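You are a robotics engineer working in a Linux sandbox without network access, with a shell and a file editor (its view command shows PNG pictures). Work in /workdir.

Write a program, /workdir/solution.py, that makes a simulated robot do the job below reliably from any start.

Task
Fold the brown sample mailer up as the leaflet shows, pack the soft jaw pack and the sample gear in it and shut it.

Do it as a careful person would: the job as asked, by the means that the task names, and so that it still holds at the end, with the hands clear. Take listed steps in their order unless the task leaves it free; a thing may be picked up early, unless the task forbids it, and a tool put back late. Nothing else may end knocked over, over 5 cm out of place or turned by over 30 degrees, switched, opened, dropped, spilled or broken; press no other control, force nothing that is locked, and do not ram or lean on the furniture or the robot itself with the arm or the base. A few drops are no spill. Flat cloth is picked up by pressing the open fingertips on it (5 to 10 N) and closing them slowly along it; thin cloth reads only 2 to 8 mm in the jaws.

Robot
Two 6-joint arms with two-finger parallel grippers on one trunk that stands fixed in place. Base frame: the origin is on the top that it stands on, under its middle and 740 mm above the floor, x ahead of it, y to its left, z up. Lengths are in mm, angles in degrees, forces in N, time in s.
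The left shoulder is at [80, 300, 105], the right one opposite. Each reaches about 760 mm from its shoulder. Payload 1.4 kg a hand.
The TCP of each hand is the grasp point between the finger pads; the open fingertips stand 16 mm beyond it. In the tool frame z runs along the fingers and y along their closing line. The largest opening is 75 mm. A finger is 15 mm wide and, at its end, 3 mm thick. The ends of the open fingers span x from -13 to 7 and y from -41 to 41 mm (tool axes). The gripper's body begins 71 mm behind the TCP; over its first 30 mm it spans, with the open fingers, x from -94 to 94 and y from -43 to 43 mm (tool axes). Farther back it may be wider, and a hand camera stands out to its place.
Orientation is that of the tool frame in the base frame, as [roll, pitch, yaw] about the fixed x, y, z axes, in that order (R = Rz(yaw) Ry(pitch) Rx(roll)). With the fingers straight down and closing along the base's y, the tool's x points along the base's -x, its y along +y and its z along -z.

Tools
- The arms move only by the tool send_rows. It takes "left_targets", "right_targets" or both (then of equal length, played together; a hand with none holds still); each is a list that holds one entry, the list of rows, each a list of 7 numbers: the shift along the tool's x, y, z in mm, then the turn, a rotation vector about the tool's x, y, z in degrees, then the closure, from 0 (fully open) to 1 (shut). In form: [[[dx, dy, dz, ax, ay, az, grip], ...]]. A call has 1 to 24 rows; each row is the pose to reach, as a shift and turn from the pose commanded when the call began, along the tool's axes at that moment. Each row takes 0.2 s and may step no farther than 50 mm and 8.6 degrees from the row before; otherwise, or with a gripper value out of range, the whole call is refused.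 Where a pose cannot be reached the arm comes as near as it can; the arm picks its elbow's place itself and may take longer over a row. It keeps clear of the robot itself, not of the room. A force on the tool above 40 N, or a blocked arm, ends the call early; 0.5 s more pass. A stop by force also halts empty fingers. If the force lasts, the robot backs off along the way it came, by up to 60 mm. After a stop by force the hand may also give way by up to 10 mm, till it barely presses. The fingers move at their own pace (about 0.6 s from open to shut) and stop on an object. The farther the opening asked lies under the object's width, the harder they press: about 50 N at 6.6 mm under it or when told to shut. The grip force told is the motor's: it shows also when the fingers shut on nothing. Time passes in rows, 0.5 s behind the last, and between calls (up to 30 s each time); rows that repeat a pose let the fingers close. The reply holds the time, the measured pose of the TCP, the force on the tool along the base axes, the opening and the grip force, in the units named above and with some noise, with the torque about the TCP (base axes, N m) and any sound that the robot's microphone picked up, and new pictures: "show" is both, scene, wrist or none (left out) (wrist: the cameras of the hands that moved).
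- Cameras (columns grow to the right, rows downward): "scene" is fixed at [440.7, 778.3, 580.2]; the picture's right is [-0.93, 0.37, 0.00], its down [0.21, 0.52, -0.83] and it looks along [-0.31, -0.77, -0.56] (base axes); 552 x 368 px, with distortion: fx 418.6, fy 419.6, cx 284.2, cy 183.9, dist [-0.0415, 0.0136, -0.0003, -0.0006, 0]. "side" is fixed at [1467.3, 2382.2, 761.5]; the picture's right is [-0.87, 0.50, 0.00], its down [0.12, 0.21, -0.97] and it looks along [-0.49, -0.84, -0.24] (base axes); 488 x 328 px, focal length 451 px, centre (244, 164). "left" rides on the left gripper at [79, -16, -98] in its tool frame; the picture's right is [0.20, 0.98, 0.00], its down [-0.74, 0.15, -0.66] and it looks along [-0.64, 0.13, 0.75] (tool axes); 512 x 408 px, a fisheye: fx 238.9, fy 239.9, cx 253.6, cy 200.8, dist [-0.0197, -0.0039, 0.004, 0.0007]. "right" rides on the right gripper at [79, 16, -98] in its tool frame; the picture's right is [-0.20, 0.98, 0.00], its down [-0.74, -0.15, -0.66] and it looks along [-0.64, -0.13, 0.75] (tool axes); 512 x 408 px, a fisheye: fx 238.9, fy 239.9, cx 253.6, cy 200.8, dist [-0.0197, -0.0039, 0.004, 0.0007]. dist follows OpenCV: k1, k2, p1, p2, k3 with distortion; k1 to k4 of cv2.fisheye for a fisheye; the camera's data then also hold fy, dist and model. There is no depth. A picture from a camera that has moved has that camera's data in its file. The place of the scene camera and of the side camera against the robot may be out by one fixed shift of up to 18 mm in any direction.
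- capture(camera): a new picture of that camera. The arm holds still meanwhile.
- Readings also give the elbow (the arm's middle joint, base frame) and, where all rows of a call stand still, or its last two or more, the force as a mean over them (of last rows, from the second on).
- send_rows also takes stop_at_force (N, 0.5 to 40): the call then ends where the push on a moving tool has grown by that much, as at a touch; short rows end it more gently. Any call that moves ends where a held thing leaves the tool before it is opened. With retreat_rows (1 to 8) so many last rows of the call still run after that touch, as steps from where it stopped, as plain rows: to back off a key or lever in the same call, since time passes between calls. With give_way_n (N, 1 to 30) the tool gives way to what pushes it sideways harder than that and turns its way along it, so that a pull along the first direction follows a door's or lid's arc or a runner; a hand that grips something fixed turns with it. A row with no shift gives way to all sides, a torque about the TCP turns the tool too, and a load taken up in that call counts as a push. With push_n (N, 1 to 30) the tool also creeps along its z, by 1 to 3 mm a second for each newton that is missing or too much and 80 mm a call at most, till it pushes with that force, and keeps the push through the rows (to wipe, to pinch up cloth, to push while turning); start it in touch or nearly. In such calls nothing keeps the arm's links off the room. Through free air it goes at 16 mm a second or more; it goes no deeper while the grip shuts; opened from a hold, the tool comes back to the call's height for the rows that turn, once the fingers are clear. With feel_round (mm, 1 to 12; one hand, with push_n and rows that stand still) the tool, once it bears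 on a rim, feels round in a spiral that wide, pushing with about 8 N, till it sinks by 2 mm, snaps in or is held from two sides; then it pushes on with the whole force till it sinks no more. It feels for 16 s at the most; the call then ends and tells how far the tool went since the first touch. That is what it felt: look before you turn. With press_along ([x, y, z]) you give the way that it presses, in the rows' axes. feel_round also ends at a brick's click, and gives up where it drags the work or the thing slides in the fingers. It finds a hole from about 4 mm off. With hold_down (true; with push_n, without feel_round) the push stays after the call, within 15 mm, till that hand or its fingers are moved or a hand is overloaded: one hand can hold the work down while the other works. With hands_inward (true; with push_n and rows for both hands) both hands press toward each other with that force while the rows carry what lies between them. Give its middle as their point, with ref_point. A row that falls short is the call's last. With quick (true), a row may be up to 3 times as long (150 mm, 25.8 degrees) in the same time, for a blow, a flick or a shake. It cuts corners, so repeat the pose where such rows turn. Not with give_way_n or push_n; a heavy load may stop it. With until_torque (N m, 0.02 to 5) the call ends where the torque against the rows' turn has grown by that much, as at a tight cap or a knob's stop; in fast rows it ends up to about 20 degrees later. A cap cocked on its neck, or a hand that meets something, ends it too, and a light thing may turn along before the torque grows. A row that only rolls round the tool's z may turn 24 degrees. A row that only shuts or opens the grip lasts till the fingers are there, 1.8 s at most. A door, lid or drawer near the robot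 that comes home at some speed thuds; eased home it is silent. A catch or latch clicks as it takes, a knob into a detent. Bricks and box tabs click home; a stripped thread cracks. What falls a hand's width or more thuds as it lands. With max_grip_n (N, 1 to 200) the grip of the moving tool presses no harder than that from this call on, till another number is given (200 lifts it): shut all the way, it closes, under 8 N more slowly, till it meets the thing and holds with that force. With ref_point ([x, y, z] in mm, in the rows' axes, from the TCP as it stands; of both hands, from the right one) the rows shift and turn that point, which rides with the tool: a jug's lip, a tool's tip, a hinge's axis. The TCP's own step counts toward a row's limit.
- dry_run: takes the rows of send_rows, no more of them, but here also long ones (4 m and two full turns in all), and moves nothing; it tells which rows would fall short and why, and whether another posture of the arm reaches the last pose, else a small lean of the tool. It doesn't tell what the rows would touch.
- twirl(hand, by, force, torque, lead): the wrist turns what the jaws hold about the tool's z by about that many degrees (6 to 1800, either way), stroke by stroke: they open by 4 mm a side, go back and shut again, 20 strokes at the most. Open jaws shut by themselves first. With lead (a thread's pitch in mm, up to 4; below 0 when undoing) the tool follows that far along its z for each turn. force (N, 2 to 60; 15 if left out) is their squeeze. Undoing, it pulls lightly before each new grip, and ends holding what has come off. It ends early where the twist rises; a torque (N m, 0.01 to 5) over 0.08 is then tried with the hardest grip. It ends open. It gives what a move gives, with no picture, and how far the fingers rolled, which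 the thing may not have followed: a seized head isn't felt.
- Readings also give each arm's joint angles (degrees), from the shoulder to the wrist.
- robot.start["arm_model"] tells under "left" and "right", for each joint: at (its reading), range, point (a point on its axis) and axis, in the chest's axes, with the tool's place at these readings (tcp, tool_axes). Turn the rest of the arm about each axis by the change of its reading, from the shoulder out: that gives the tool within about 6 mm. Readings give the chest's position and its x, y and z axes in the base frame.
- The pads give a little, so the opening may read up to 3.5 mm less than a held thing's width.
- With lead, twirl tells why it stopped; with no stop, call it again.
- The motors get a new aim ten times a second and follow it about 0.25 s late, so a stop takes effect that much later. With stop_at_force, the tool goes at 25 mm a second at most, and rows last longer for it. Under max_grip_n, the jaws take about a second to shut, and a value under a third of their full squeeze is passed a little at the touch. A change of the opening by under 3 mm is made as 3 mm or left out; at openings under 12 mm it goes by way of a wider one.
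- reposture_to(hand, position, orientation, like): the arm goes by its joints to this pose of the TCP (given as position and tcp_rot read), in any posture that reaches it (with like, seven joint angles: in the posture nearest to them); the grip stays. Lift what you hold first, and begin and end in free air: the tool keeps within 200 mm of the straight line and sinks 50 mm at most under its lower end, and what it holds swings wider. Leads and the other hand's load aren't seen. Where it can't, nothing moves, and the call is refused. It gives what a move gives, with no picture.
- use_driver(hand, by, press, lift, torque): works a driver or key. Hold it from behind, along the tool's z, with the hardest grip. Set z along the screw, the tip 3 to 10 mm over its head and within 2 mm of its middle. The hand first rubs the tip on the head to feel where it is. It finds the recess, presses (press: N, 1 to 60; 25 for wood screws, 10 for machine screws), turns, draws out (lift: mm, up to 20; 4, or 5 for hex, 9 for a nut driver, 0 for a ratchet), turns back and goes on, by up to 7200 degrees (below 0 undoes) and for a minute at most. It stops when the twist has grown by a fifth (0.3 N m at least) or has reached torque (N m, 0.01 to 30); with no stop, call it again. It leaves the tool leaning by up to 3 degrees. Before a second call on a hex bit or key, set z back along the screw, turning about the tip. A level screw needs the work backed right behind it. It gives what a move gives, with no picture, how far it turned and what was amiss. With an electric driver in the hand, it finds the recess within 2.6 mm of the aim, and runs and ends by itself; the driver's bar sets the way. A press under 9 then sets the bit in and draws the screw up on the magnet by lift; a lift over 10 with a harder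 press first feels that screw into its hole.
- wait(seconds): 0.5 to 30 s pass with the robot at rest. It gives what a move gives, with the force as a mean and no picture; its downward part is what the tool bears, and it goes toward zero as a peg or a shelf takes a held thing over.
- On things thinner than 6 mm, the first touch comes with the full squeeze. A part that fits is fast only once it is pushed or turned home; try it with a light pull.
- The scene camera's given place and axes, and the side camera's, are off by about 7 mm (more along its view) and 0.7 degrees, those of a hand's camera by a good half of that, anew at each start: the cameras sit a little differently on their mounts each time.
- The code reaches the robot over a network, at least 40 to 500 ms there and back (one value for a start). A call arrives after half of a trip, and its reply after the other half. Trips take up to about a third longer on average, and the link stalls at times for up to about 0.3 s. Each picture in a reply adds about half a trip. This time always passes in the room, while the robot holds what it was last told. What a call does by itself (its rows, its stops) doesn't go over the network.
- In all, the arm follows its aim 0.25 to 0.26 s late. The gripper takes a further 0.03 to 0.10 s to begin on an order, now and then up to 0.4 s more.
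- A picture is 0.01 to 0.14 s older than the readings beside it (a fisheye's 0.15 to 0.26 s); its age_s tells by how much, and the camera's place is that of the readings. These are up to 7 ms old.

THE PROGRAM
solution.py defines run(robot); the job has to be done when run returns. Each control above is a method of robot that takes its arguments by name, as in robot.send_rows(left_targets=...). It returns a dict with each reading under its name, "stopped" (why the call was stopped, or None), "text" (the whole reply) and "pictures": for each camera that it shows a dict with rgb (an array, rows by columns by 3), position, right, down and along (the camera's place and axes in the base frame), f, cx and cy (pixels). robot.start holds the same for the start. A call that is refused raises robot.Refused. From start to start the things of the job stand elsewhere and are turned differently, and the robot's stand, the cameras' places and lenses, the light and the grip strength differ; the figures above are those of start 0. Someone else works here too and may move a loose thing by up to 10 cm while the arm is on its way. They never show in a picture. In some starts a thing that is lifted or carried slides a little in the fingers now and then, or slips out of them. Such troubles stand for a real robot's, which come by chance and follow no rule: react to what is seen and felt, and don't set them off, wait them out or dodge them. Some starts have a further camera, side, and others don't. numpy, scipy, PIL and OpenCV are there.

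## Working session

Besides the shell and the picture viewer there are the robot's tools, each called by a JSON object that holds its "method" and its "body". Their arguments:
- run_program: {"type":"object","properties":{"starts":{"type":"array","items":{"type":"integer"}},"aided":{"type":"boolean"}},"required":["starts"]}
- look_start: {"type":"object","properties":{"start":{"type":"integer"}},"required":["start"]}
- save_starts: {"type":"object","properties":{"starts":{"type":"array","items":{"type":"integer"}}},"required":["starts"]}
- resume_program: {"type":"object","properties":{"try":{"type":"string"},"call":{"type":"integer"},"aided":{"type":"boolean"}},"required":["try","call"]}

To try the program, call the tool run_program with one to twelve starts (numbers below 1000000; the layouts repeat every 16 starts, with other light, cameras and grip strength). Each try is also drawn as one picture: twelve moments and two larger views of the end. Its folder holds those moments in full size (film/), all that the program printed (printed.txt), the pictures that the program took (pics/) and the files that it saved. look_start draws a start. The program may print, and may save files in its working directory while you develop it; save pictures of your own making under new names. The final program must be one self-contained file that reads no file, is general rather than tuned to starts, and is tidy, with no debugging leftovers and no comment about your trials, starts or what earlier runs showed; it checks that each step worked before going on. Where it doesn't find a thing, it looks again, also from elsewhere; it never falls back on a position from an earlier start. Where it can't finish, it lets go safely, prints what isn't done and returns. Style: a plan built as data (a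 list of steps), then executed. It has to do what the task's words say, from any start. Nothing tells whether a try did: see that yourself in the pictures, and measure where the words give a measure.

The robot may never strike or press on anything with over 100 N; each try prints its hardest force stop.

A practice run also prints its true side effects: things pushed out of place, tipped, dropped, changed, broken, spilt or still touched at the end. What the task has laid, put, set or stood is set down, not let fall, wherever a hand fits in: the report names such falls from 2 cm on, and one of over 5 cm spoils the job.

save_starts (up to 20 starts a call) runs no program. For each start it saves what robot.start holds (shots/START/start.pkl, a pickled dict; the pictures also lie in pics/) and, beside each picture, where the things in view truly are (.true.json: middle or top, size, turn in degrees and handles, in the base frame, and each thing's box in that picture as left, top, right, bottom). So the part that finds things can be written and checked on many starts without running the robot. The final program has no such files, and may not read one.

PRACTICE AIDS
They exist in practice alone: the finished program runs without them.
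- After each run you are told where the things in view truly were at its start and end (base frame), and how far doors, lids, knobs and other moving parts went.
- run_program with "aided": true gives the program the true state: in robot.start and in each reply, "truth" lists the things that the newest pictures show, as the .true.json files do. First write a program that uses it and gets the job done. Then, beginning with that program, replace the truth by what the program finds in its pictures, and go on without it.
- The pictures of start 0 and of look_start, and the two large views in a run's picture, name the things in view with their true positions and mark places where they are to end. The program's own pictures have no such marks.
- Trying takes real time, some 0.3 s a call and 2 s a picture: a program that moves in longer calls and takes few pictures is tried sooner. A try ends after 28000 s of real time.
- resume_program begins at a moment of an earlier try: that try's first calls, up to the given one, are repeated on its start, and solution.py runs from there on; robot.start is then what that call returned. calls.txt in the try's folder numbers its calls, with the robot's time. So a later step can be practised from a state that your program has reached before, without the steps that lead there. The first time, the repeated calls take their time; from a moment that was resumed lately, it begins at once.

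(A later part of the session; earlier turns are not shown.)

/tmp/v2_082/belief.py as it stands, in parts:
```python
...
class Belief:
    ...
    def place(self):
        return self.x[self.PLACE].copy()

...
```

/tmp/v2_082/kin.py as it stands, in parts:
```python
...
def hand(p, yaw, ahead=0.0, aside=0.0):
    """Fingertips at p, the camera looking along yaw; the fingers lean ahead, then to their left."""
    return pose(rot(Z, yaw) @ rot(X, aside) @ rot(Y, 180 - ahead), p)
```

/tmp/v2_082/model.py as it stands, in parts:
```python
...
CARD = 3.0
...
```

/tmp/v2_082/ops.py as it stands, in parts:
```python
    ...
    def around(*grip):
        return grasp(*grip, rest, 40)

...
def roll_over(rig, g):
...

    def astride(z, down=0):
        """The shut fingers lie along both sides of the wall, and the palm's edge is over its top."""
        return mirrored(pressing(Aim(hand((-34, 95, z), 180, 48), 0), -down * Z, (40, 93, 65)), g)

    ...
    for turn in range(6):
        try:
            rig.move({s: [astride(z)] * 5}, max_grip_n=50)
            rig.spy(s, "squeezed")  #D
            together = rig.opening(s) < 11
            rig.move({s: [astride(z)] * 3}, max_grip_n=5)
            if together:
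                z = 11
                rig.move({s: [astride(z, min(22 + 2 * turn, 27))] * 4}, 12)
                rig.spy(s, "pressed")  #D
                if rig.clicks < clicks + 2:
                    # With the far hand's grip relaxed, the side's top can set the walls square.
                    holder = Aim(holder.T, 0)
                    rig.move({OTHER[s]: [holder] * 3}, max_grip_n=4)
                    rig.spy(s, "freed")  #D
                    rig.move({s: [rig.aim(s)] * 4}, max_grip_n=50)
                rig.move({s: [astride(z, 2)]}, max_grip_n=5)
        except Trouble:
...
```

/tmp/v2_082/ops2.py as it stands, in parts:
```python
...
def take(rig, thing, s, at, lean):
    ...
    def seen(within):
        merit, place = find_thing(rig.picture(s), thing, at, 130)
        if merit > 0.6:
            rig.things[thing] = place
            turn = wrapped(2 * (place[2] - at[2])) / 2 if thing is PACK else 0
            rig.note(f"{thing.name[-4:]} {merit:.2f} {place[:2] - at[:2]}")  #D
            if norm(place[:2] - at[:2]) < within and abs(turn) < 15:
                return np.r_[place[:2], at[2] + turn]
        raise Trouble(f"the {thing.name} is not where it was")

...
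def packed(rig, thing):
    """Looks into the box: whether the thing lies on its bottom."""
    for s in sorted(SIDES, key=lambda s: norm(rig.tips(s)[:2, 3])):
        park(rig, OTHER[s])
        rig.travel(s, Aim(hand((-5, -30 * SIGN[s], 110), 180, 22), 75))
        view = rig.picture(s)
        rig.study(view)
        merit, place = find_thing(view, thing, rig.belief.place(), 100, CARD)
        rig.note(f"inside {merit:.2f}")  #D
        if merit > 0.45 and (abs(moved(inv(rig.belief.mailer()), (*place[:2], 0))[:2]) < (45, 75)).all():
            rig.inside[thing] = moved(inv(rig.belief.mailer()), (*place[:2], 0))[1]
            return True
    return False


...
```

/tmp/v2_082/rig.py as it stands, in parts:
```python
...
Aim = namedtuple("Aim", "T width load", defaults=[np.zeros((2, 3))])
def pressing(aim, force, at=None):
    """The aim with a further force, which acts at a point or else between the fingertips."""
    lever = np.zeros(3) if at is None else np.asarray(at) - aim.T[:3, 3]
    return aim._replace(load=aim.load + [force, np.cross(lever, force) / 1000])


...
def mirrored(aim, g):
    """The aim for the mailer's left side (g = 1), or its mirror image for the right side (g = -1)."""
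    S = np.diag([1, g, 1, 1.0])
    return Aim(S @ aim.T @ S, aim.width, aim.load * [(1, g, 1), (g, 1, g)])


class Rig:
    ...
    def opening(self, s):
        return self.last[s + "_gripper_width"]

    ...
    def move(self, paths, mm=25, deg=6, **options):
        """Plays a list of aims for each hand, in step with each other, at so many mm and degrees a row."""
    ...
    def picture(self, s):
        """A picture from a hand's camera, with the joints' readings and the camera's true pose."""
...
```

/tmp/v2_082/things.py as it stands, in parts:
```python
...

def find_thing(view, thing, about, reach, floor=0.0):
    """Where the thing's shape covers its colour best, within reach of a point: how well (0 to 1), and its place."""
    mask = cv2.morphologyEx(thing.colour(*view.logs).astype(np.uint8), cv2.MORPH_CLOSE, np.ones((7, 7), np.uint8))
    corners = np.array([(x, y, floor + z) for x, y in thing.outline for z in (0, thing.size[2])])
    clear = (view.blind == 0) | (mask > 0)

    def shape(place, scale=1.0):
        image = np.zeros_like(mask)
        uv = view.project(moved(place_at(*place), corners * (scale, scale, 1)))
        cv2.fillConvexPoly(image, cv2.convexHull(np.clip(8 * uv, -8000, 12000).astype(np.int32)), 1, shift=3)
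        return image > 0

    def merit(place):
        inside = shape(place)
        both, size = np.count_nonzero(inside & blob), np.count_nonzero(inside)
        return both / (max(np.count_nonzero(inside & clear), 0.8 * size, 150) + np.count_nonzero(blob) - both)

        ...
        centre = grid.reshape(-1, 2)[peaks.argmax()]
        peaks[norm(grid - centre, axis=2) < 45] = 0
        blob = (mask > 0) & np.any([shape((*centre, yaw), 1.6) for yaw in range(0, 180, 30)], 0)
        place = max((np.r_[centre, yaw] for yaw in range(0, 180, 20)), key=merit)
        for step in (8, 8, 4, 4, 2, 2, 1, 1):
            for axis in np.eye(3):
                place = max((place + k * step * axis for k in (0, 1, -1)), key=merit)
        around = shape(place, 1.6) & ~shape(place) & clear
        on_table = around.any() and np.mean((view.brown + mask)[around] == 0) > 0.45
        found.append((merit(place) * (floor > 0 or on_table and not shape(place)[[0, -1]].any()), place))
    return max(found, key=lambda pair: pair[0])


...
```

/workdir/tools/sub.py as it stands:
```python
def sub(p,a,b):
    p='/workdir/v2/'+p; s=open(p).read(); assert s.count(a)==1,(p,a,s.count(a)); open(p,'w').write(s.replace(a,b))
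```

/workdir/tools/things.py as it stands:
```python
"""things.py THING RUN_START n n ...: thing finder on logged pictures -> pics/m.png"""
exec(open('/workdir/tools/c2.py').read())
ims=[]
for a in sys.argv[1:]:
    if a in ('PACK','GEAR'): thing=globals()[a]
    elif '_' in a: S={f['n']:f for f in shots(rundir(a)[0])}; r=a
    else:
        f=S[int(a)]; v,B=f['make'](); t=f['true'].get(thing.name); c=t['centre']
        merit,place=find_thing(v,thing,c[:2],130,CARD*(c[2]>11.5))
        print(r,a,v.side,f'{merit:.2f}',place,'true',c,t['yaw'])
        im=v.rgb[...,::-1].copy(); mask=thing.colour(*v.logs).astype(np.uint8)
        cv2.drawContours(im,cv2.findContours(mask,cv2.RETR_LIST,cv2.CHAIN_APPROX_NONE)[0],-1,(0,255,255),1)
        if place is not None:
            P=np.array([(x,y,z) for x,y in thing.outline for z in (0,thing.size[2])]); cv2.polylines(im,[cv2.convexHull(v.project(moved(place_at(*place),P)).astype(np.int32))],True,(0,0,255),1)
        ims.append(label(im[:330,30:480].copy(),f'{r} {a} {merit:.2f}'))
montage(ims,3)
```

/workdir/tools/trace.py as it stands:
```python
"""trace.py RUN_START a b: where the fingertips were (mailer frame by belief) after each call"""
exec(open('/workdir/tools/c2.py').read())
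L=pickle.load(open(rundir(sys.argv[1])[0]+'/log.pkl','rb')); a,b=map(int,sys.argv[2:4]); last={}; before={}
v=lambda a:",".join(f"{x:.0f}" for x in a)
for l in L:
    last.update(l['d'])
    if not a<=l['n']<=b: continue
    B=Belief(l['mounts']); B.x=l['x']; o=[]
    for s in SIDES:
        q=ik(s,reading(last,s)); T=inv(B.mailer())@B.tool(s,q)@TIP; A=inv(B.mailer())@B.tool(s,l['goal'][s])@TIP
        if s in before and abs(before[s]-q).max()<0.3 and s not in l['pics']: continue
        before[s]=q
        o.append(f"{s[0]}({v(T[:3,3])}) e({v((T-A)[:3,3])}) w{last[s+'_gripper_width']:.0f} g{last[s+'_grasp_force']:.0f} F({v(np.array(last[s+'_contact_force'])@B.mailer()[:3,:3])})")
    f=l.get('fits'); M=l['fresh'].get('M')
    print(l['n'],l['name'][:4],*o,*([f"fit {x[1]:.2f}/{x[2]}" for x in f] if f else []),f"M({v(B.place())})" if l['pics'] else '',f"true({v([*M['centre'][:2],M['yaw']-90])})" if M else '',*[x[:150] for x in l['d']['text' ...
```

```bash
cd /workdir && python3 - <<'E'
exec(open('tools/sub.py').read())
sub('things.py','''        on_table = around.any() and np.mean((view.brown + mask)[around] == 0) > 0.45
        found.append((merit(place) * (floor > 0 or on_table and not shape(place)[[0, -1]].any()), place))''',
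'''        on_table = around.any() and np.mean((view.brown + mask)[around] == 0) > 0.45
        likely = on_table or norm(place[:2] - about[:2]) < sure
        found.append((merit(place) * (floor > 0 or likely and not shape(place)[[0, -1]].any()), place))''')
sub('things.py','''def find_thing(view, thing, about, reach, floor=0.0):
    """Where the thing's shape covers its colour best, within reach of a point: how well (0 to 1), and its place."""''',
'''def find_thing(view, thing, about, reach, sure=0, floor=0.0):
    """Where the thing's shape covers its colour best, within reach of a point: how well (0 to 1), and its place.

    Farther than sure from the point, the table has to show round it."""''')
sub('ops2.py','find_thing(rig.picture(s), thing, at, 130)','find_thing(rig.picture(s), thing, at, 130, within)')
sub('ops2.py','rig.belief.place(), 100, CARD)','rig.belief.place(), 100, floor=CARD)')
sub('ops.py','''    def astride(z, down=0):
        """The shut fingers lie along both sides of the wall, and the palm's edge is over its top."""
        return mirrored(pressing(Aim(hand((-34, 95, z), 180, 48), 0), -down * Z, (40, 93, 65)), g)''',
'''    def astride(z, down=0, width=0):
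        """The fingers lie along both sides of the wall, and the palm's edge is over its top."""
        return mirrored(pressing(Aim(hand((-34, 95, z), 180, 48), width), -down * Z, (40, 93, 65)), g)''')
sub('ops.py','''                z = 11
                rig.move({s: [astride(z, min(22 + 2 * turn, 27))] * 4}, 12)''',
'''                z, still_tight = 11, rig.last[s + "_grasp_force"] > 15
                rig.move({s: [astride(z, min(22 + 2 * turn, 27), rig.opening(s) * still_tight)] * 4}, 12)''')
E
sed -i 's/130,CARD\*(c\[2\]>11.5))/130,22,CARD*(c[2]>11.5))/' tools/things.py; python3 tools/things.py GEAR 83_8 338 355 372 83_12 346 361 376; tools/mk2.sh
```

```text
83_8 338 right 0.93 [ 281. -350.   22.] true [280.0, -350.0, 9.0] -166.0
83_8 355 right 0.93 [ 281. -349.   84.] true [280.0, -350.0, 9.0] -166.0
83_8 372 right 0.92 [ 281. -348.   61.] true [280.0, -350.0, 9.0] -166.0
83_12 346 right 0.95 [ 313. -387.   25.] true [313.0, -387.0, 9.0] -108.0
83_12 361 right 0.95 [ 313. -387.  132.] true [313.0, -387.0, 9.0] -108.0
83_12 376 right 0.86 [ 313. -386.    6.] true [313.0, -387.0, 9.0] -108.0
```

{"method": "run_program", "body": {"starts": [1013,2014,3007,4015], "aided": true}}

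```text
start 1013: the program ran to its end; ended at 1082 s after 449 calls; force stops 0; side effects: none; picture: runs/084_start1013/film.png
truly, at the start (base frame, mm): brown sample mailer middle [210.0, 63.0, 2.0], turned 111.0 degrees; soft jaw pack middle [283.0, 323.0, 10.0], turned -151.0 degrees; brown sample mailer inside top [207.0, 61.0, 3.0], turned 111.0 degrees; sample gear middle [297.0, -222.0, 9.0], turned 117.0 degrees; brown sample mailer right front ear middle [247.0, 206.0, 2.0], turned to -0.0 degrees (shut 90.0, open 0.0); thumb nut middle [265.0, -438.0, 7.0], turned 90.0 degrees; brown sample mailer left inner wall middle [281.0, -120.0, 2.0], turned to 0.0 degrees (shut 90.0, open 0.0); brown sample mailer front wall middle [291.0, 94.0, 2.0], turned to 0.0 degrees (shut 90.0, open 0.0); thumb nut middle [200.0, -438.0, 7.0], turned 90.0 degrees; brown sample mailer left wall top middle [269.0, -89.0, 2.0], turned to 0.0 degrees (shut 90.0, open 0.0); brown sample mailer right wall top middle [152.0, 215.0, 2.0], turned to 0.0 degrees (shut 90.0, open 0.0); brown sample mailer right outer wall middle [164.0, 183.0, 2.0], turned to -0.0 degrees (shut 90.0, open 0.0); brown sample mailer right inner wall middle [140.0, 246.0, 2.0], turned to 0.0 degrees (shut 90.0, open 0.0); brown sample mailer left outer wall middle [257.0, -57.0, 2.0], turned to -0.0 degrees (shut 90.0, open 0.0); brown sample mailer left front ear middle [333.0, -18.0, 2.0], turned to -0.0 degrees (shut 90.0, open 0.0); saddle clamp middle [205.0, -518.0, 8.0], turned 97.0 degrees
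truly, at the end (base frame, mm): brown sample mailer middle [279.0, -1.0, 2.0], turned -90.0 degrees; soft jaw pack middle [283.0, 32.0, 13.0], turned -179.0 degrees; brown sample mailer inside top [283.0, -1.0, 3.0], turned -90.0 degrees; sample gear middle [285.0, -36.0, 12.0], turned 139.0 degrees; thumb nut middle [265.0, -438.0, 7.0], turned 90.0 degrees; thumb nut middle [200.0, -438.0, 7.0], turned 90.0 degrees; brown sample mailer left wall top middle [279.0, 94.0, 63.0], turned to 87.1 degrees (shut 90.0, open 0.0); brown sample mailer right wall top middle [279.0, -96.0, 63.0], turned to 89.3 degrees (shut 90.0, open 0.0); brown sample mailer left outer wall middle [279.0, 98.0, 32.0], turned to 89.5 degrees (shut 90.0, open 0.0); brown sample mailer right outer wall middle [279.0, -99.0, 32.0], turned to 89.5 degrees (shut 90.0, open 0.0); ribbed hand grip middle [115.0, -429.0, 24.0], turned 90.0 degrees; brown sample mailer left back ear middle [310.0, 94.0, 30.0], turned to 89.5 degrees (shut 90.0, open 0.0); brown sample mailer left inner wall middle [279.0, 91.0, 33.0], turned to 92.2 degrees (shut 90.0, open 0.0); brown sample mailer left front ear middle [247.0, 94.0, 31.0], turned to 89.5 degrees (shut 90.0, open 0.0); brown sample mailer right back ear middle [310.0, -96.0, 30.0], turned to 89.5 degrees (shut 90.0, open 0.0); brown sample mailer right front ear middle [247.0, -96.0, 31.0], turned to 89.5 degrees (shut 90.0, open 0.0)
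truly, parts that move: brown sample mailer right front ear turns from 90 (shut) to 0 (open) degrees: -0 at the start, -0.1 to 152.3 on the way, 89.5 at the end; brown sample mailer left inner wall turns from 90 (shut) to 0 (open) degrees: 0 at the start, 0 to 105.9 on the way, 92.2 at the end; brown sample mailer front wall turns from 90 (shut) to 0 (open) degrees: 0 at the start, 0 to 134 on the way, 89.2 at the end; brown sample mailer left wall top turns from 90 (shut) to 0 (open) degrees: 0 at the start, -0.8 to 98.1 on the way, 87.1 at the end; brown sample mailer right wall top turns from 90 (shut) to 0 (open) degrees: 0 at the start, -0.9 to 97.4 on the way, 89.3 at the end; brown sample mailer right outer wall turns from 90 (shut) to 0 (open) degrees: -0 at the start, -0.2 to 90.4 on the way, 89.5 at the end; brown sample mailer right inner wall turns from 90 (shut) to 0 (open) degrees: 0 at the start, -0.1 to 107.7 on the way, 89.8 at the end; brown sample mailer left outer wall turns from 90 (shut) to 0 (open) degrees: -0 at the start, -0.2 to 90.4 on the way, 89.5 at the end
20/20 right [-283.    0.] 1 at-3.1 w54.0 z0.1 w51.1 g9.9
6@134 front=72[78] back=89 lid=-26 tuck=12[5?] lbe=-70[-39] rbe=-67[-35?] rw=-4[0] 
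   119 swung r(-45,-55,149) e(-1,-0,-1) w0.0 front=72 back=90 lid=8 tuck=16 
   121 left r(-200,-54,19) e(0,1,-3) w0.0 back=45 lid=1 
   123 in r(-102,-57,27) e(1,-2,1) w0.0  
   127 squashed r(-13,-55,20) e(-2,-0,-5) w0.0 back=159 lid=-53 tuck=12 lbe=-70 rbe=-67 rw=-4
7@162 front=78 back=83 tuck=12 lbe=-38 ri=13 rbe=-36 rw=-1 carry left [-1, 35, 8] 13/21 carry right [-1, -35, 8] 5/5 left [  36.  -225.7] -1 at-3.0 at-6.4 w55.4 z0.3 w55.2 g16.7
  failed 174 right [ 36.  225.7] 1 at-0.7 at-13.5 w53.5 z0.3 w51.8 g0.0 shifted [12. 18. -7.] 0.58
8@185 li=13 right [ 36.  225.7] 1 at-1.7 at-5.9 w55.2 z0.5 w55.2 g9.9
  failed 205 Merr[9.9 3.1 0.9] tilt0 front=69 back=75 lfe=87[82] lbe=91
9@226 Merr[9.6 4.  0.5] tilt0 back=80 lfe=91 carry right [-1, -35, 8] 2/2
10@246 Merr[10.4  3.5  0.7] tilt0 back=70 rfe=89 rbe=90
11@283 
   259 righted r(-22,95,20) e(-1,-1,-5) w2.4 front=88 back=92 
   265 clamped r(-0,96,13) e(2,-0,-1) w2.2 back=90 walls 89.1 89.4 
   270 roll5 l(27,-104,71) e(0,-1,-0) w61.0 ro=90 rt=6 ri=21 
   272 roll9 l(-34,-84,23) e(0,11,2) w26.4 rt=95 ri=66 
   274 squeezed l(-35,-93,24) e(-1,2,4) w8.6 rt=74 ri=106 276!heard: click, click 
   277 pressed l(-32,-97,8) e(2,-2,-3) w9.4 rt=87 ri=93
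12@307 Merr[8.7 0.4 0.7] tilt0 walls 88.9 88.5 
   294 roll5 r(29,103,70) e(3,0,-1) w60.7 lo=90 lt=9 li=24 
   296 roll9 r(-33,86,22) e(1,-9,1) w24.2 lt=95 li=66 
   298 squeezed r(-35,92,23) e(-1,-3,3) w8.6 back=87 lt=72 li=108 300!heard: click, click 
   301 pressed r(-34,96,10) e(-0,1,-1) w9.4 back=89 lt=90 li=91
13@325 pack 0.94 [-3. -3.] pack 0.90 [-2. -1.] z50 w44.9 inside 0.84
Could not pack the sample gear yet: the sample gear is not where it was.
  333 gear 0.92 [-4. 56.]
14@378 inside 0.00 inside 0.53 gear 0.60 [-2.  4.] gear 0.77 [-3.  2.] z50 w51.6 inside 0.89
15@394 lid=-21 tuck=10 lw=94 
   390 wing held r(-60,58,132) e(4,-1,-1) w17.3 back=91 lid=-11 tuck=3 lw=160
16@410 lid=-21 tuck=9 rw=92 
   406 wing held l(-61,-60,131) e(3,-2,-2) w18.0 lid=-12 tuck=3 rw=159
17@427 lid=-22 tuck=60 holder [ -8.7 -97.1  62.3] 
   422 bent r(-90,10,165) e(2,-2,4) w2.4 back=89 lid=-27 tuck=105
18@449 lid=91 tuck=88 holder [-10.4 -96.2  62.2] 
   438 shut5 r(28,4,110) e(3,-1,0) w36.0 front=90 back=91 lid=54 tuck=106 
   440 shut7 r(34,4,88) e(-0,-3,4) w36.7 lid=66 tuck=109
The mailer is folded, packed and shut.
real 1151s cpu 50s

start 2014: the program ran to its end; ended at 852 s after 398 calls; force stops 0; side effects: none; picture: runs/084_start2014/film.png
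truly, at the start (base frame, mm): brown sample mailer middle [248.0, 22.0, 2.0], turned 72.0 degrees; soft jaw pack middle [253.0, 323.0, 10.0], turned 149.0 degrees; brown sample mailer inside top [245.0, 23.0, 3.0], turned 72.0 degrees; sample gear middle [252.0, -278.0, 9.0], turned 163.0 degrees; brown sample mailer right inner wall middle [310.0, 208.0, 2.0], turned to 0.0 degrees (shut 90.0, open 0.0); brown sample mailer right wall top middle [300.0, 177.0, 2.0], turned to 0.0 degrees (shut 90.0, open 0.0); brown sample mailer right outer wall middle [289.0, 145.0, 2.0], turned to -0.0 degrees (shut 90.0, open 0.0); brown sample mailer right front ear middle [368.0, 109.0, 2.0], turned to -0.0 degrees (shut 90.0, open 0.0); thumb nut middle [265.0, -438.0, 7.0], turned 90.0 degrees; brown sample mailer left front ear middle [292.0, -119.0, 2.0], turned to -0.0 degrees (shut 90.0, open 0.0); brown sample mailer right back ear middle [205.0, 163.0, 2.0], turned to 0.0 degrees (shut 90.0, open 0.0); thumb nut middle [200.0, -438.0, 7.0], turned 90.0 degrees; brown sample mailer left inner wall middle [186.0, -164.0, 2.0], turned to 0.0 degrees (shut 90.0, open 0.0); brown sample mailer left wall top middle [197.0, -132.0, 2.0], turned to 0.0 degrees (shut 90.0, open 0.0); brown sample mailer left outer wall middle [207.0, -100.0, 2.0], turned to -0.0 degrees (shut 90.0, open 0.0); saddle clamp middle [205.0, -518.0, 8.0], turned 97.0 degrees
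truly, at the end (base frame, mm): brown sample mailer middle [283.0, 0.0, 2.0], turned -88.0 degrees; soft jaw pack middle [286.0, 34.0, 13.0], turned -178.0 degrees; brown sample mailer inside top [287.0, 1.0, 3.0], turned -88.0 degrees; sample gear middle [289.0, -33.0, 12.0], turned 162.0 degrees; thumb nut middle [265.0, -438.0, 7.0], turned 90.0 degrees; thumb nut middle [200.0, -438.0, 7.0], turned 90.0 degrees; brown sample mailer right wall top middle [285.0, -95.0, 63.0], turned to 89.9 degrees (shut 90.0, open 0.0); brown sample mailer left wall top middle [280.0, 96.0, 63.0], turned to 85.3 degrees (shut 90.0, open 0.0); brown sample mailer right outer wall middle [286.0, -98.0, 32.0], turned to 89.5 degrees (shut 90.0, open 0.0); brown sample mailer left outer wall middle [280.0, 99.0, 32.0], turned to 89.6 degrees (shut 90.0, open 0.0); brown sample mailer right back ear middle [316.0, -94.0, 30.0], turned to 89.5 degrees (shut 90.0, open 0.0); brown sample mailer left back ear middle [311.0, 96.0, 30.0], turned to 89.5 degrees (shut 90.0, open 0.0); brown sample mailer right inner wall middle [285.0, -91.0, 33.0], turned to 89.5 degrees (shut 90.0, open 0.0); brown sample mailer left inner wall middle [280.0, 92.0, 33.0], turned to 94.0 degrees (shut 90.0, open 0.0); brown sample mailer right lid wing middle [286.0, -86.0, 38.0], turned to 92.3 degrees (shut 90.0, open 0.0); brown sample mailer left front ear middle [248.0, 95.0, 31.0], turned to 89.5 degrees (shut 90.0, open 0.0)
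truly, parts that move: brown sample mailer right inner wall turns from 90 (shut) to 0 (open) degrees: 0 at the start, 0 to 103.3 on the way, 89.5 at the end; brown sample mailer right wall top turns from 90 (shut) to 0 (open) degrees: 0 at the start, -0.6 to 98.2 on the way, 89.9 at the end; brown sample mailer right outer wall turns from 90 (shut) to 0 (open) degrees: -0 at the start, -0.2 to 90.4 on the way, 89.5 at the end; brown sample mailer right front ear turns from 90 (shut) to 0 (open) degrees: -0 at the start, -0 to 150.6 on the way, 89.5 at the end; brown sample mailer left front ear turns from 90 (shut) to 0 (open) degrees: -0 at the start, -0 to 154.9 on the way, 89.5 at the end; brown sample mailer right back ear turns from 90 (shut) to 0 (open) degrees: 0 at the start, -39.2 to 152.2 on the way, 89.5 at the end; brown sample mailer left inner wall turns from 90 (shut) to 0 (open) degrees: 0 at the start, 0 to 109.5 on the way, 94 at the end; brown sample mailer left wall top turns from 90 (shut) to 0 (open) degrees: 0 at the start, -1.3 to 92.8 on the way, 85.3 at the end
-70. ] 1 at-2.1 at-6.5 w60.5 z-0.0 w54.0 g0.1
  failed 76 front=7 right [117.5 -70. ] 1 at-3.7 w61.7 z-0.6 w52.1 g0.1
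3@86 front=22 right [117.5 -70. ] 1 at-3.7 w59.0 z-0.4 w56.9 g14.1
4@100 front=75 
   93 butt r(71,-50,6) e(-6,-0,1) w74.9 front=26 
   95 50 r(51,-51,31) e(-9,-1,-1) w74.9 front=56
5@121 tuck=14 carry left [-1, -45, 20] 28/28 right [-283.    0.] 1 at-2.5 at-6.5 w53.3 z-0.1 w51.4 g10.0
6@147 back=84 lid=-18 tuck=13[5?] lbe=-28[-22] rbe=-28[-35?] rw=-6[0] 
   130 swung r(-44,-54,147) e(0,1,-3) w0.0 front=73 back=90 lid=8 tuck=16 
   132 left r(-200,-53,19) e(-0,2,-3) w0.0 back=44 lid=1 
   134 in r(-101,-55,26) e(2,-0,1) w0.0  
   138 squashed r(-16,-54,23) e(-6,1,-1) w0.0 back=147 lid=-34 tuck=13 lbe=-28 rbe=-28 rw=-6 
   140 squashed r(-16,-54,23) e(-6,1,-1) w0.0 
7@175 back=78 tuck=13 lbe=-20 ri=11 rbe=-20 rw=-1 carry left [-1, 35, 8] 15/23 carry right [-1, -35, 8] 5/5 left [  36.  -225.7] -1 at-1.3 at-4.3 w55.7 z0.9 w54.7 g11.7
8@186 li=13 right [ 36.  225.7] 1 at-3.8 w55.2 z-0.4 w54.0 g11.4
9@206 front=65 back=74 lfe=88 lbe=88
10@226 back=66 rfe=90 rbe=88
11@263 rt=86[90] 
   239 righted r(-23,96,20) e(-2,-1,-5) w2.4 front=88 back=88 
   245 clamped r(1,96,12) e(3,-0,-2) w2.2 back=85 walls 88.9 85.3 
   250 roll5 l(28,-104,71) e(1,-0,-0) w61.0 ro=90 rt=6 ri=21 
   252 roll9 l(-35,-86,24) e(-1,9,3) w22.3 rt=93 ri=70 
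   254 squeezed l(-37,-91,25) e(-3,4,5) w8.4 lfe=90 lbe=90 rt=71 ri=110 256!heard: click, click 
   257 pressed l(-34,-96,9) e(0,-1,-2) w9.4 rt=86 ri=95
12@287 walls 89.0 88.3 
   274 roll5 r(28,104,71) e(1,1,-0) w60.7 lo=90 lt=7 li=22 
   276 roll9 r(-34,87,22) e(0,-8,1) w24.7 back=88 lt=98 li=62 
   278 squeezed r(-34,94,23) e(-0,-1,3) w8.6 lt=77 li=103 280!heard: click, click 
   281 pressed r(-32,97,7) e(2,2,-4) w9.4 lt=91 li=90
13@306 pack 0.92 [ 0. -3.] pack 0.88 [ 0. -1.] z51 w44.9 inside 0.80
14@327 gear 0.95 [-3.  1.] gear 0.91 [-1.  1.] z51 w51.8 inside 0.90
15@343 lid=-15 tuck=9 lw=92 
   339 wing held r(-61,59,132) e(3,-0,-1) w18.0 back=91 lid=-11 tuck=2 lw=160
16@359 lid=-15 tuck=9 rw=93 346r:0.60/279 
   355 wing held l(-60,-59,131) e(4,-0,-1) w17.3 lid=-11 tuck=2 rw=159
17@376 lid=-20 tuck=60 holder [-10.3 -96.7  63.2] 
   371 bent r(-91,10,165) e(1,-2,4) w2.4 back=88 lid=-26 tuck=105
18@398 back=91 lid=91 tuck=88 holder [ -9.3 -95.8  62.6] 
   387 shut5 r(29,6,108) e(4,1,-2) w36.5 lid=54 tuck=107 
   389 shut7 r(34,5,85) e(1,1,-0) w36.0 lid=67 tuck=113
The mailer is folded, packed and shut.
real 942s cpu 48s

start 3007: the program ran to its end; ended at 859 s after 391 calls; force stops 0; side effects: none; picture: runs/084_start3007/film.png
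truly, at the start (base frame, mm): brown sample mailer middle [251.0, 106.0, 2.0], turned 126.0 degrees; soft jaw pack middle [238.0, 380.0, 10.0], turned 47.0 degrees; brown sample mailer inside top [248.0, 104.0, 3.0], turned 126.0 degrees; sample gear middle [245.0, -251.0, 9.0], turned -63.0 degrees; knurled work stop middle [210.0, 585.0, 7.0], turned 90.0 degrees; thumb nut middle [315.0, -388.0, 7.0], turned 90.0 degrees; chuck cover middle [85.0, 620.0, 12.0], turned 110.0 degrees; chuck piston middle [220.0, 675.0, 19.0], turned 90.0 degrees; thumb nut middle [250.0, -388.0, 7.0], turned 90.0 degrees; saddle clamp middle [255.0, -468.0, 8.0], turned 97.0 degrees; ribbed hand grip middle [165.0, -379.0, 24.0], turned 90.0 degrees; brown sample mailer left inner wall middle [367.0, -52.0, 2.0], turned to 0.0 degrees (shut 90.0, open 0.0); knob holder middle [165.0, -378.0, 4.0], turned 90.0 degrees; brown sample mailer right inner wall middle [135.0, 264.0, 2.0], turned to 0.0 degrees (shut 90.0, open 0.0); brown sample mailer right front ear middle [249.0, 253.0, 2.0], turned to -0.0 degrees (shut 90.0, open 0.0); brown sample mailer left wall top middle [347.0, -25.0, 2.0], turned to 0.0 degrees (shut 90.0, open 0.0)
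truly, at the end (base frame, mm): brown sample mailer middle [277.0, -6.0, 2.0], turned -90.0 degrees; soft jaw pack middle [278.0, 26.0, 13.0], turned -1.0 degrees; brown sample mailer inside top [281.0, -6.0, 3.0], turned -90.0 degrees; sample gear middle [281.0, -41.0, 12.0], turned -56.0 degrees; thumb nut middle [250.0, -388.0, 7.0], turned 90.0 degrees; thumb nut middle [315.0, -388.0, 7.0], turned 90.0 degrees; ribbed hand grip middle [165.0, -379.0, 24.0], turned 90.0 degrees; knob holder middle [165.0, -378.0, 4.0], turned 90.0 degrees; saddle clamp middle [255.0, -468.0, 8.0], turned 97.0 degrees; brown sample mailer right wall top middle [276.0, -101.0, 63.0], turned to 89.0 degrees (shut 90.0, open 0.0); brown sample mailer left wall top middle [277.0, 89.0, 63.0], turned to 88.2 degrees (shut 90.0, open 0.0); brown sample mailer right outer wall middle [276.0, -105.0, 32.0], turned to 89.5 degrees (shut 90.0, open 0.0); brown sample mailer left outer wall middle [277.0, 92.0, 32.0], turned to 89.5 degrees (shut 90.0, open 0.0); half shell middle [165.0, -468.0, 8.0], turned 84.0 degrees; brown sample mailer right back ear middle [307.0, -101.0, 30.0], turned to 89.5 degrees (shut 90.0, open 0.0); brown sample mailer left back ear middle [308.0, 89.0, 30.0], turned to 89.5 degrees (shut 90.0, open 0.0)
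truly, parts that move: brown sample mailer left inner wall turns from 90 (shut) to 0 (open) degrees: 0 at the start, 0 to 105.9 on the way, 91.1 at the end; brown sample mailer right inner wall turns from 90 (shut) to 0 (open) degrees: 0 at the start, 0 to 102.7 on the way, 90 at the end; brown sample mailer right front ear turns from 90 (shut) to 0 (open) degrees: -0 at the start, -0.1 to 151.9 on the way, 89.5 at the end; brown sample mailer left wall top turns from 90 (shut) to 0 (open) degrees: 0 at the start, -1.2 to 97.9 on the way, 88.2 at the end; brown sample mailer front wall turns from 90 (shut) to 0 (open) degrees: 0 at the start, 0 to 133.2 on the way, 89.3 at the end; brown sample mailer right outer wall turns from 90 (shut) to 0 (open) degrees: -0 at the start, -0.2 to 90.4 on the way, 89.5 at the end; brown sample mailer right wall top turns from 90 (shut) to 0 (open) degrees: 0 at the start, -0.8 to 98.2 on the way, 89 at the end; brown sample mailer right back ear turns from 90 (shut) to 0 (open) degrees: 0 at the start, -72.9 to 156.2 on the way, 89.5 at the end
51,33) e(-3,1,1) w74.9 front=50
5@101 tuck=12 carry left [-1, 35, 8] 18/18 right [-283.    0.] 1 at-1.2 at-3.2 w49.3 z1.6 w49.3 g6.7
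6@125 front=72[77] back=159[87] lid=-54[-25] tuck=13[8] lbe=-71[-39] rbe=-67[-35?] rw=-5[0] 
   110 swung r(-45,-55,148) e(-1,0,-2) w0.0 front=72 back=90 lid=8 tuck=15 
   112 left r(-200,-52,19) e(-0,3,-3) w0.0 back=44 lid=1 
   114 in r(-102,-55,25) e(1,-0,-0) w0.0  
   118 squashed r(-12,-56,19) e(-2,-1,-6) w0.0 back=159 lid=-54 tuck=13 lbe=-71 rbe=-67 rw=-5
7@153 Merr[10.5  7.   2. ] tilt0 front=77 back=82 lid=-27 tuck=13 lbe=-34[-39] ri=11 rbe=-37 rw=-1 carry left [-1, 35, 8] 13/21 carry right [-1, -35, 8] 5/5 left [  36.  -225.7] -1 at-1.9 at-5.9 w53.6 z0.5 w53.6 g6.7
8@164 li=13 right [ 36.  225.7] 1 at-4.0 w55.8 z1.0 w55.8 g9.8
9@184 Merr[10.9  6.   1.3] tilt0 front=67 lfe=88 lbe=91
10@204 Merr[11.8  5.1  1.6] tilt0 back=70 rfe=88 rbe=89
11@241 Merr[10.1  4.9  1.6] tilt0 
   217 righted r(-22,95,20) e(-1,-1,-5) w2.9 front=88 back=92 
   223 clamped r(-2,95,14) e(0,-1,0) w2.2 back=89 walls 89.4 88.6 
   228 roll5 l(27,-103,70) e(1,0,-1) w60.8 lfe=91 ro=90 rt=8 ri=23 rfe=90 
   230 roll9 l(-35,-86,23) e(-1,9,2) w24.1 rt=97 ri=64 
   232 squeezed l(-36,-92,24) e(-2,3,4) w8.6 rt=74 ri=106 234!heard: click, click 
   235 pressed l(-31,-97,7) e(3,-2,-4) w9.4 rt=88 ri=92
12@265 Merr[10.1  3.2  1.1] tilt0 walls 89.2 89.5 
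   252 roll5 r(28,104,71) e(1,0,-0) w60.8 lo=90 lt=8 li=23 
   254 roll9 r(-35,85,23) e(-1,-10,2) w26.6 lt=98 li=63 
   256 squeezed r(-36,93,24) e(-2,-2,4) w8.6 lt=78 li=103 258!heard: click, click 
   259 pressed r(-36,96,11) e(-2,1,0) w9.4 lt=90 li=91
13@295 Merr[9.6 4.2 1.5] tilt0 pack 0.95 [ 1. -1.] pack 0.98 [-2. -4.] aside [310. 350.   0.] pack 0.99 [-1. -1.] pack 0.93 [-1. -1.] z51 w44.6 inside 0.92
14@320 Merr[10.3  4.4  1.5] tilt0 gear 0.95 [-1.  1.] gear 0.96 [1. 1.] z51 w52.6 inside 0.89
15@336 Merr[10.   5.6  1.8] tilt0 lid=-20 tuck=9 lw=93 
   332 wing held r(-60,59,132) e(5,-0,-1) w17.3 lid=-11 tuck=2 lw=159
16@352 Merr[8.4 4.4 0.5] tilt0 lid=-20 tuck=9 rw=93 
   348 wing held l(-60,-60,131) e(4,-1,-2) w18.4 lid=-11 tuck=2 rw=159
17@369 Merr[9.2 5.3 0.6] tilt0 lid=-21 tuck=59 holder [ -8.8 -96.3  61.9] 
   364 bent r(-91,10,165) e(0,-2,4) w2.2 lid=-27 tuck=104
18@391 Merr[8.6 5.3 0.1] tilt0 lid=91 tuck=88 holder [ -8.5 -96.3  61.9] 
   380 shut5 r(26,2,113) e(1,-3,4) w35.3 lid=51 tuck=105 
   382 shut7 r(34,2,89) e(-2,-6,9) w38.9 lid=65
The mailer is folded, packed and shut.
real 931s cpu 42s

start 4015: the program ran to its end; ended at 831 s after 378 calls; force stops 0; side effects: none; picture: runs/084_start4015/film.png
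truly, at the start (base frame, mm): brown sample mailer middle [251.0, 106.0, 2.0], turned 126.0 degrees; soft jaw pack middle [238.0, 380.0, 10.0], turned 47.0 degrees; brown sample mailer inside top [248.0, 104.0, 3.0], turned 126.0 degrees; sample gear middle [245.0, -251.0, 9.0], turned -63.0 degrees; knurled work stop middle [210.0, 585.0, 7.0], turned 90.0 degrees; thumb nut middle [315.0, -388.0, 7.0], turned 90.0 degrees; chuck cover middle [85.0, 620.0, 12.0], turned 110.0 degrees; chuck piston middle [220.0, 675.0, 19.0], turned 90.0 degrees; thumb nut middle [250.0, -388.0, 7.0], turned 90.0 degrees; saddle clamp middle [255.0, -468.0, 8.0], turned 97.0 degrees; ribbed hand grip middle [165.0, -379.0, 24.0], turned 90.0 degrees; brown sample mailer left inner wall middle [367.0, -52.0, 2.0], turned to 0.0 degrees (shut 90.0, open 0.0); knob holder middle [165.0, -378.0, 4.0], turned 90.0 degrees; brown sample mailer right inner wall middle [135.0, 264.0, 2.0], turned to 0.0 degrees (shut 90.0, open 0.0); brown sample mailer right front ear middle [249.0, 253.0, 2.0], turned to -0.0 degrees (shut 90.0, open 0.0); brown sample mailer left wall top middle [347.0, -25.0, 2.0], turned to 0.0 degrees (shut 90.0, open 0.0)
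truly, at the end (base frame, mm): brown sample mailer middle [276.0, -4.0, 2.0], turned -93.0 degrees; soft jaw pack middle [285.0, 27.0, 13.0], turned -3.0 degrees; brown sample mailer inside top [280.0, -4.0, 3.0], turned -93.0 degrees; sample gear middle [284.0, -39.0, 12.0], turned -41.0 degrees; thumb nut middle [250.0, -388.0, 7.0], turned 90.0 degrees; thumb nut middle [315.0, -388.0, 7.0], turned 90.0 degrees; ribbed hand grip middle [165.0, -379.0, 24.0], turned 90.0 degrees; knob holder middle [165.0, -378.0, 4.0], turned 90.0 degrees; saddle clamp middle [255.0, -468.0, 8.0], turned 97.0 degrees; brown sample mailer left wall top middle [282.0, 91.0, 63.0], turned to 85.0 degrees (shut 90.0, open 0.0); brown sample mailer right wall top middle [271.0, -99.0, 63.0], turned to 88.8 degrees (shut 90.0, open 0.0); brown sample mailer left outer wall middle [282.0, 94.0, 32.0], turned to 89.6 degrees (shut 90.0, open 0.0); half shell middle [165.0, -468.0, 8.0], turned 84.0 degrees; brown sample mailer right outer wall middle [270.0, -103.0, 32.0], turned to 89.5 degrees (shut 90.0, open 0.0); brown sample mailer left front ear middle [250.0, 93.0, 31.0], turned to 89.5 degrees (shut 90.0, open 0.0); brown sample mailer left inner wall middle [282.0, 87.0, 33.0], turned to 94.3 degrees (shut 90.0, open 0.0)
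truly, parts that move: brown sample mailer left inner wall turns from 90 (shut) to 0 (open) degrees: 0 at the start, 0 to 106.9 on the way, 94.3 at the end; brown sample mailer right inner wall turns from 90 (shut) to 0 (open) degrees: 0 at the start, 0 to 103.8 on the way, 90.2 at the end; brown sample mailer right front ear turns from 90 (shut) to 0 (open) degrees: -0 at the start, -0 to 155.6 on the way, 89.5 at the end; brown sample mailer left wall top turns from 90 (shut) to 0 (open) degrees: 0 at the start, -1 to 97 on the way, 85 at the end; brown sample mailer front wall turns from 90 (shut) to 0 (open) degrees: 0 at the start, 0 to 132.3 on the way, 89.2 at the end; brown sample mailer right outer wall turns from 90 (shut) to 0 (open) degrees: -0 at the start, -0.2 to 90.4 on the way, 89.5 at the end; brown sample mailer right wall top turns from 90 (shut) to 0 (open) degrees: 0 at the start, -0.6 to 98.2 on the way, 88.8 at the end; brown sample mailer right back ear turns from 90 (shut) to 0 (open) degrees: 0 at the start, -73.3 to 156 on the way, 89.5 at the end
51,33) e(-3,1,0) w74.9 front=50
5@94 tuck=14 carry left [-1, 35, 8] 18/18 right [-283.    0.] 1 at-3.1 w53.5 z-0.1 w51.8 g11.0
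6@118 Merr[8.2 4.2 1.1] tilt0 front=72[78] back=159[89] lid=-53[-26] tuck=14[5?] lbe=-69[-41] rbe=-66[-35?] rw=-4[0] 
   103 swung r(-46,-55,147) e(-2,0,-3) w0.0 front=72 back=90 lid=8 tuck=16 
   105 left r(-200,-53,21) e(-0,2,-1) w0.0 back=44 lid=1 
   107 in r(-102,-55,25) e(1,-0,-0) w0.0  
   111 squashed r(-13,-55,19) e(-3,-0,-6) w0.0 back=159 lid=-53 lbe=-69 rbe=-66 rw=-4
7@146 front=77 back=82 lid=-27 tuck=14 lbe=-31[-40] ri=13 rbe=-36 rw=-1 carry left [-1, 35, 8] 13/21 carry right [-1, -35, 8] 5/5 left [  36.  -225.7] -1 at-2.0 at-6.9 w55.4 z0.7 w55.1 g8.0
8@157 li=13 right [ 36.  225.7] 1 at-10.4 w55.1 z-0.1 w55.1 g12.6
9@177 Merr[11.2  6.1  1.8] tilt0 front=68 lfe=90 lbe=90
10@197 Merr[12.3  7.1  2.2] tilt0 back=69 rfe=90 rbe=91
11@234 Merr[9.  5.5 1.3] tilt0 rt=84[90] ri=95[90] 
   210 righted r(-22,95,21) e(-1,-2,-4) w2.6 front=88 back=91 
   216 clamped r(-1,96,14) e(1,-0,0) w2.0  walls 88.1 88.9 
   221 roll5 l(28,-104,71) e(1,-1,-0) w58.4 ro=90 rt=6 ri=21 
   223 roll9 l(-34,-86,22) e(-0,9,1) w24.1 rt=97 ri=65 
   225 squeezed l(-36,-92,23) e(-2,3,3) w8.6 rt=73 ri=107 227!heard: click, click 
   228 pressed l(-31,-96,9) e(3,-1,-2) w9.2 rt=84 ri=97
12@258 Merr[9.7 4.5 1. ] tilt0 walls 89.3 89.1 
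   245 roll5 r(28,103,70) e(1,-0,-1) w60.4 lo=90 lt=7 li=22 
   247 roll9 r(-34,83,23) e(-0,-12,2) w29.7 lt=98 li=59 
   249 squeezed r(-35,91,25) e(-1,-4,5) w8.6 lt=76 li=104 251!heard: click, click 
   252 pressed r(-36,95,12) e(-2,-0,1) w9.6 lt=90 li=91
13@288 Merr[9.2 6.  1.2] tilt0 pack 0.84 [ 0. -3.] pack 0.87 [-2. -3.] aside [310. 350.   0.] pack 0.85 [-5. -3.] pack 0.82 [-2. -1.] z51 w44.6 inside 0.79
14@307 Merr[10.2  6.1  1.1] tilt0 gear 0.95 [-2.  4.] gear 0.90 [-4.  4.] z51 w51.5 inside 0.92
15@323 Merr[10.2  6.3  1.8] tilt0 lid=-21 tuck=10 lw=94 
   319 wing held r(-62,59,132) e(2,-0,-0) w17.2 lid=-12 tuck=3 lw=162
16@339 Merr[10.1  4.7  0.7] tilt0 lid=-21 tuck=9 rw=93 
   335 wing held l(-61,-60,130) e(3,-1,-3) w16.8 lid=-12 tuck=3 rw=160
17@356 Merr[11.1  5.5  1. ] tilt0 lid=-22 tuck=60 ri=94 holder [ -8.2 -96.3  62.5] 
   351 bent r(-92,10,165) e(-0,-2,3) w2.3 back=89 lid=-28 tuck=105
18@378 lid=91 tuck=88 holder [ -8.2 -95.8  62.2] 
   367 shut5 r(27,3,112) e(2,-2,2) w36.0 back=91 lid=52 tuck=106 
   369 shut7 r(34,3,87) e(-1,-4,5) w37.3 lid=66 tuck=109
The mailer is folded, packed and shut.
real 895s cpu 45s
```

```bash
cd /workdir; python3 tools/trace.py 84_1013 326 378 | grep capt | cut -c1-100; sed -i "s/t=f\['true'\].get(thing.name); c=t\['centre'\]/t=f['true'].get(thing.name); c=t['centre'] if 'box' not in sys.argv else [*B.place()[:2],12]/; s/    if a in ('PACK','GEAR'): thing=globals()\[a\]/    if a=='box': pass\n    elif a in ('PACK','GEAR'): thing=globals()[a]/" tools/things.py
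```

```text
328 capt r(-3,367,123) e(2,-1,-2) w75 g0 F(-0,-0,0) M(285,3,180) true(277,0,-181)
330 capt r(-7,29,114) e(-1,-3,-1) w75 g0 F(-0,0,0) fit 0.87/357 M(285,3,180) true(277,0,-181)
333 capt r(-37,395,67) e(3,-1,-3) w66 g0 F(-0,-0,1) M(285,3,180) true(277,0,-181)
335 capt l(-14,-297,119) e(1,0,-1) w75 g0 F(-0,-0,0) M(285,3,180) true(277,0,-181)
336 capt r(-15,300,122) e(0,-3,2) w75 g0 F(0,-1,0) fit 0.86/237 fit 0.89/201 M(285,3,180) true(277,0
338 capt l(-7,-27,110) e(-2,3,0) w75 g0 F(-0,0,-1) fit 0.83/343 M(285,2,180) true(277,0,-181)
341 capt r(-7,27,110) e(-2,-3,-0) w75 g0 F(1,2,-1) fit 0.87/356 M(285,2,180) true(277,0,-181)
343 capt r(-4,366,125) e(1,-1,-0) w75 g0 F(0,0,0) M(285,2,180) true(277,0,-181)
346 capt l(-4,-364,125) e(2,-1,-0) w75 g0 F(1,0,-0) M(285,2,180) true(277,0,-181)
349 capt r(55,202,109) e(-0,-1,-1) w75 g0 F(0,0,-0) M(285,2,180) true(277,0,-181)
352 capt l(55,-199,111) e(-0,-1,1) w75 g0 F(-0,-0,0) M(285,2,180) true(277,0,-181)
355 capt r(-97,352,110) e(-2,-0,0) w75 g0 F(1,-0,0) M(285,2,180) true(277,0,-181)
358 capt l(-98,-348,111) e(-2,-0,1) w75 g0 F(1,-0,-0) M(285,2,180) true(277,0,-181)
361 capt r(38,403,110) e(2,0,0) w75 g0 F(-0,-0,0) M(285,2,180) true(277,0,-181)
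363 capt r(-6,30,113) e(0,-2,-2) w75 g0 F(1,1,-1) fit 0.86/359 M(285,2,180) true(277,0,-181)
366 capt r(-34,341,66) e(2,2,-4) w65 g0 F(0,-1,0) M(285,2,180) true(277,0,-181)
368 capt r(-33,336,34) e(1,0,-1) w65 g0 F(-0,-0,0) M(285,2,180) true(277,0,-181)
378 capt r(-5,30,110) e(0,-0,0) w75 g0 F(0,1,-1) fit 0.87/352 M(285,2,180) true(278,1,-181)
```

```bash
cd /workdir && python3 tools/things.py GEAR box 84_1013 341 83_12 366 ; cp pics/m.png pics/a.png; python3 tools/things.py GEAR 84_1013 333 343 349 355 361 366 368; python3 -c "
import cv2,numpy as np
a=cv2.imread('pics/a.png');b=cv2.imread('pics/m.png');b[660:,450:]=a[:330,:900];cv2.imwrite('pics/m.png',b)"
```

```text
84_1013 341 right 0.53 [ 304.6 -106.7   90. ] true [np.float64(284.6160455615352), np.float64(2.332648036780682), 12] 110.0
83_12 366 left 0.49 [ 294.2 -100.9   62. ] true [np.float64(290.23151023977834), np.float64(9.056836304351965), 12] -108.0
84_1013 333 right 0.92 [ 320. -336.  112.] true [308.0, -338.0, 9.0] 110.0
84_1013 343 right 0.70 [ 321. -337.  150.] true [308.0, -338.0, 9.0] 110.0
84_1013 349 right 0.69 [ 320. -335.   89.] true [308.0, -338.0, 9.0] 110.0
84_1013 355 right 0.77 [ 322. -337.  118.] true [308.0, -338.0, 9.0] 110.0
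84_1013 361 right 0.94 [ 321. -337.  136.] true [308.0, -338.0, 9.0] 110.0
84_1013 366 right 0.61 [ 320. -333.   55.] true [308.0, -338.0, 9.0] 110.0
84_1013 368 right 0.78 [ 314. -330.  104.] true [308.0, -338.0, 9.0] 110.0
```

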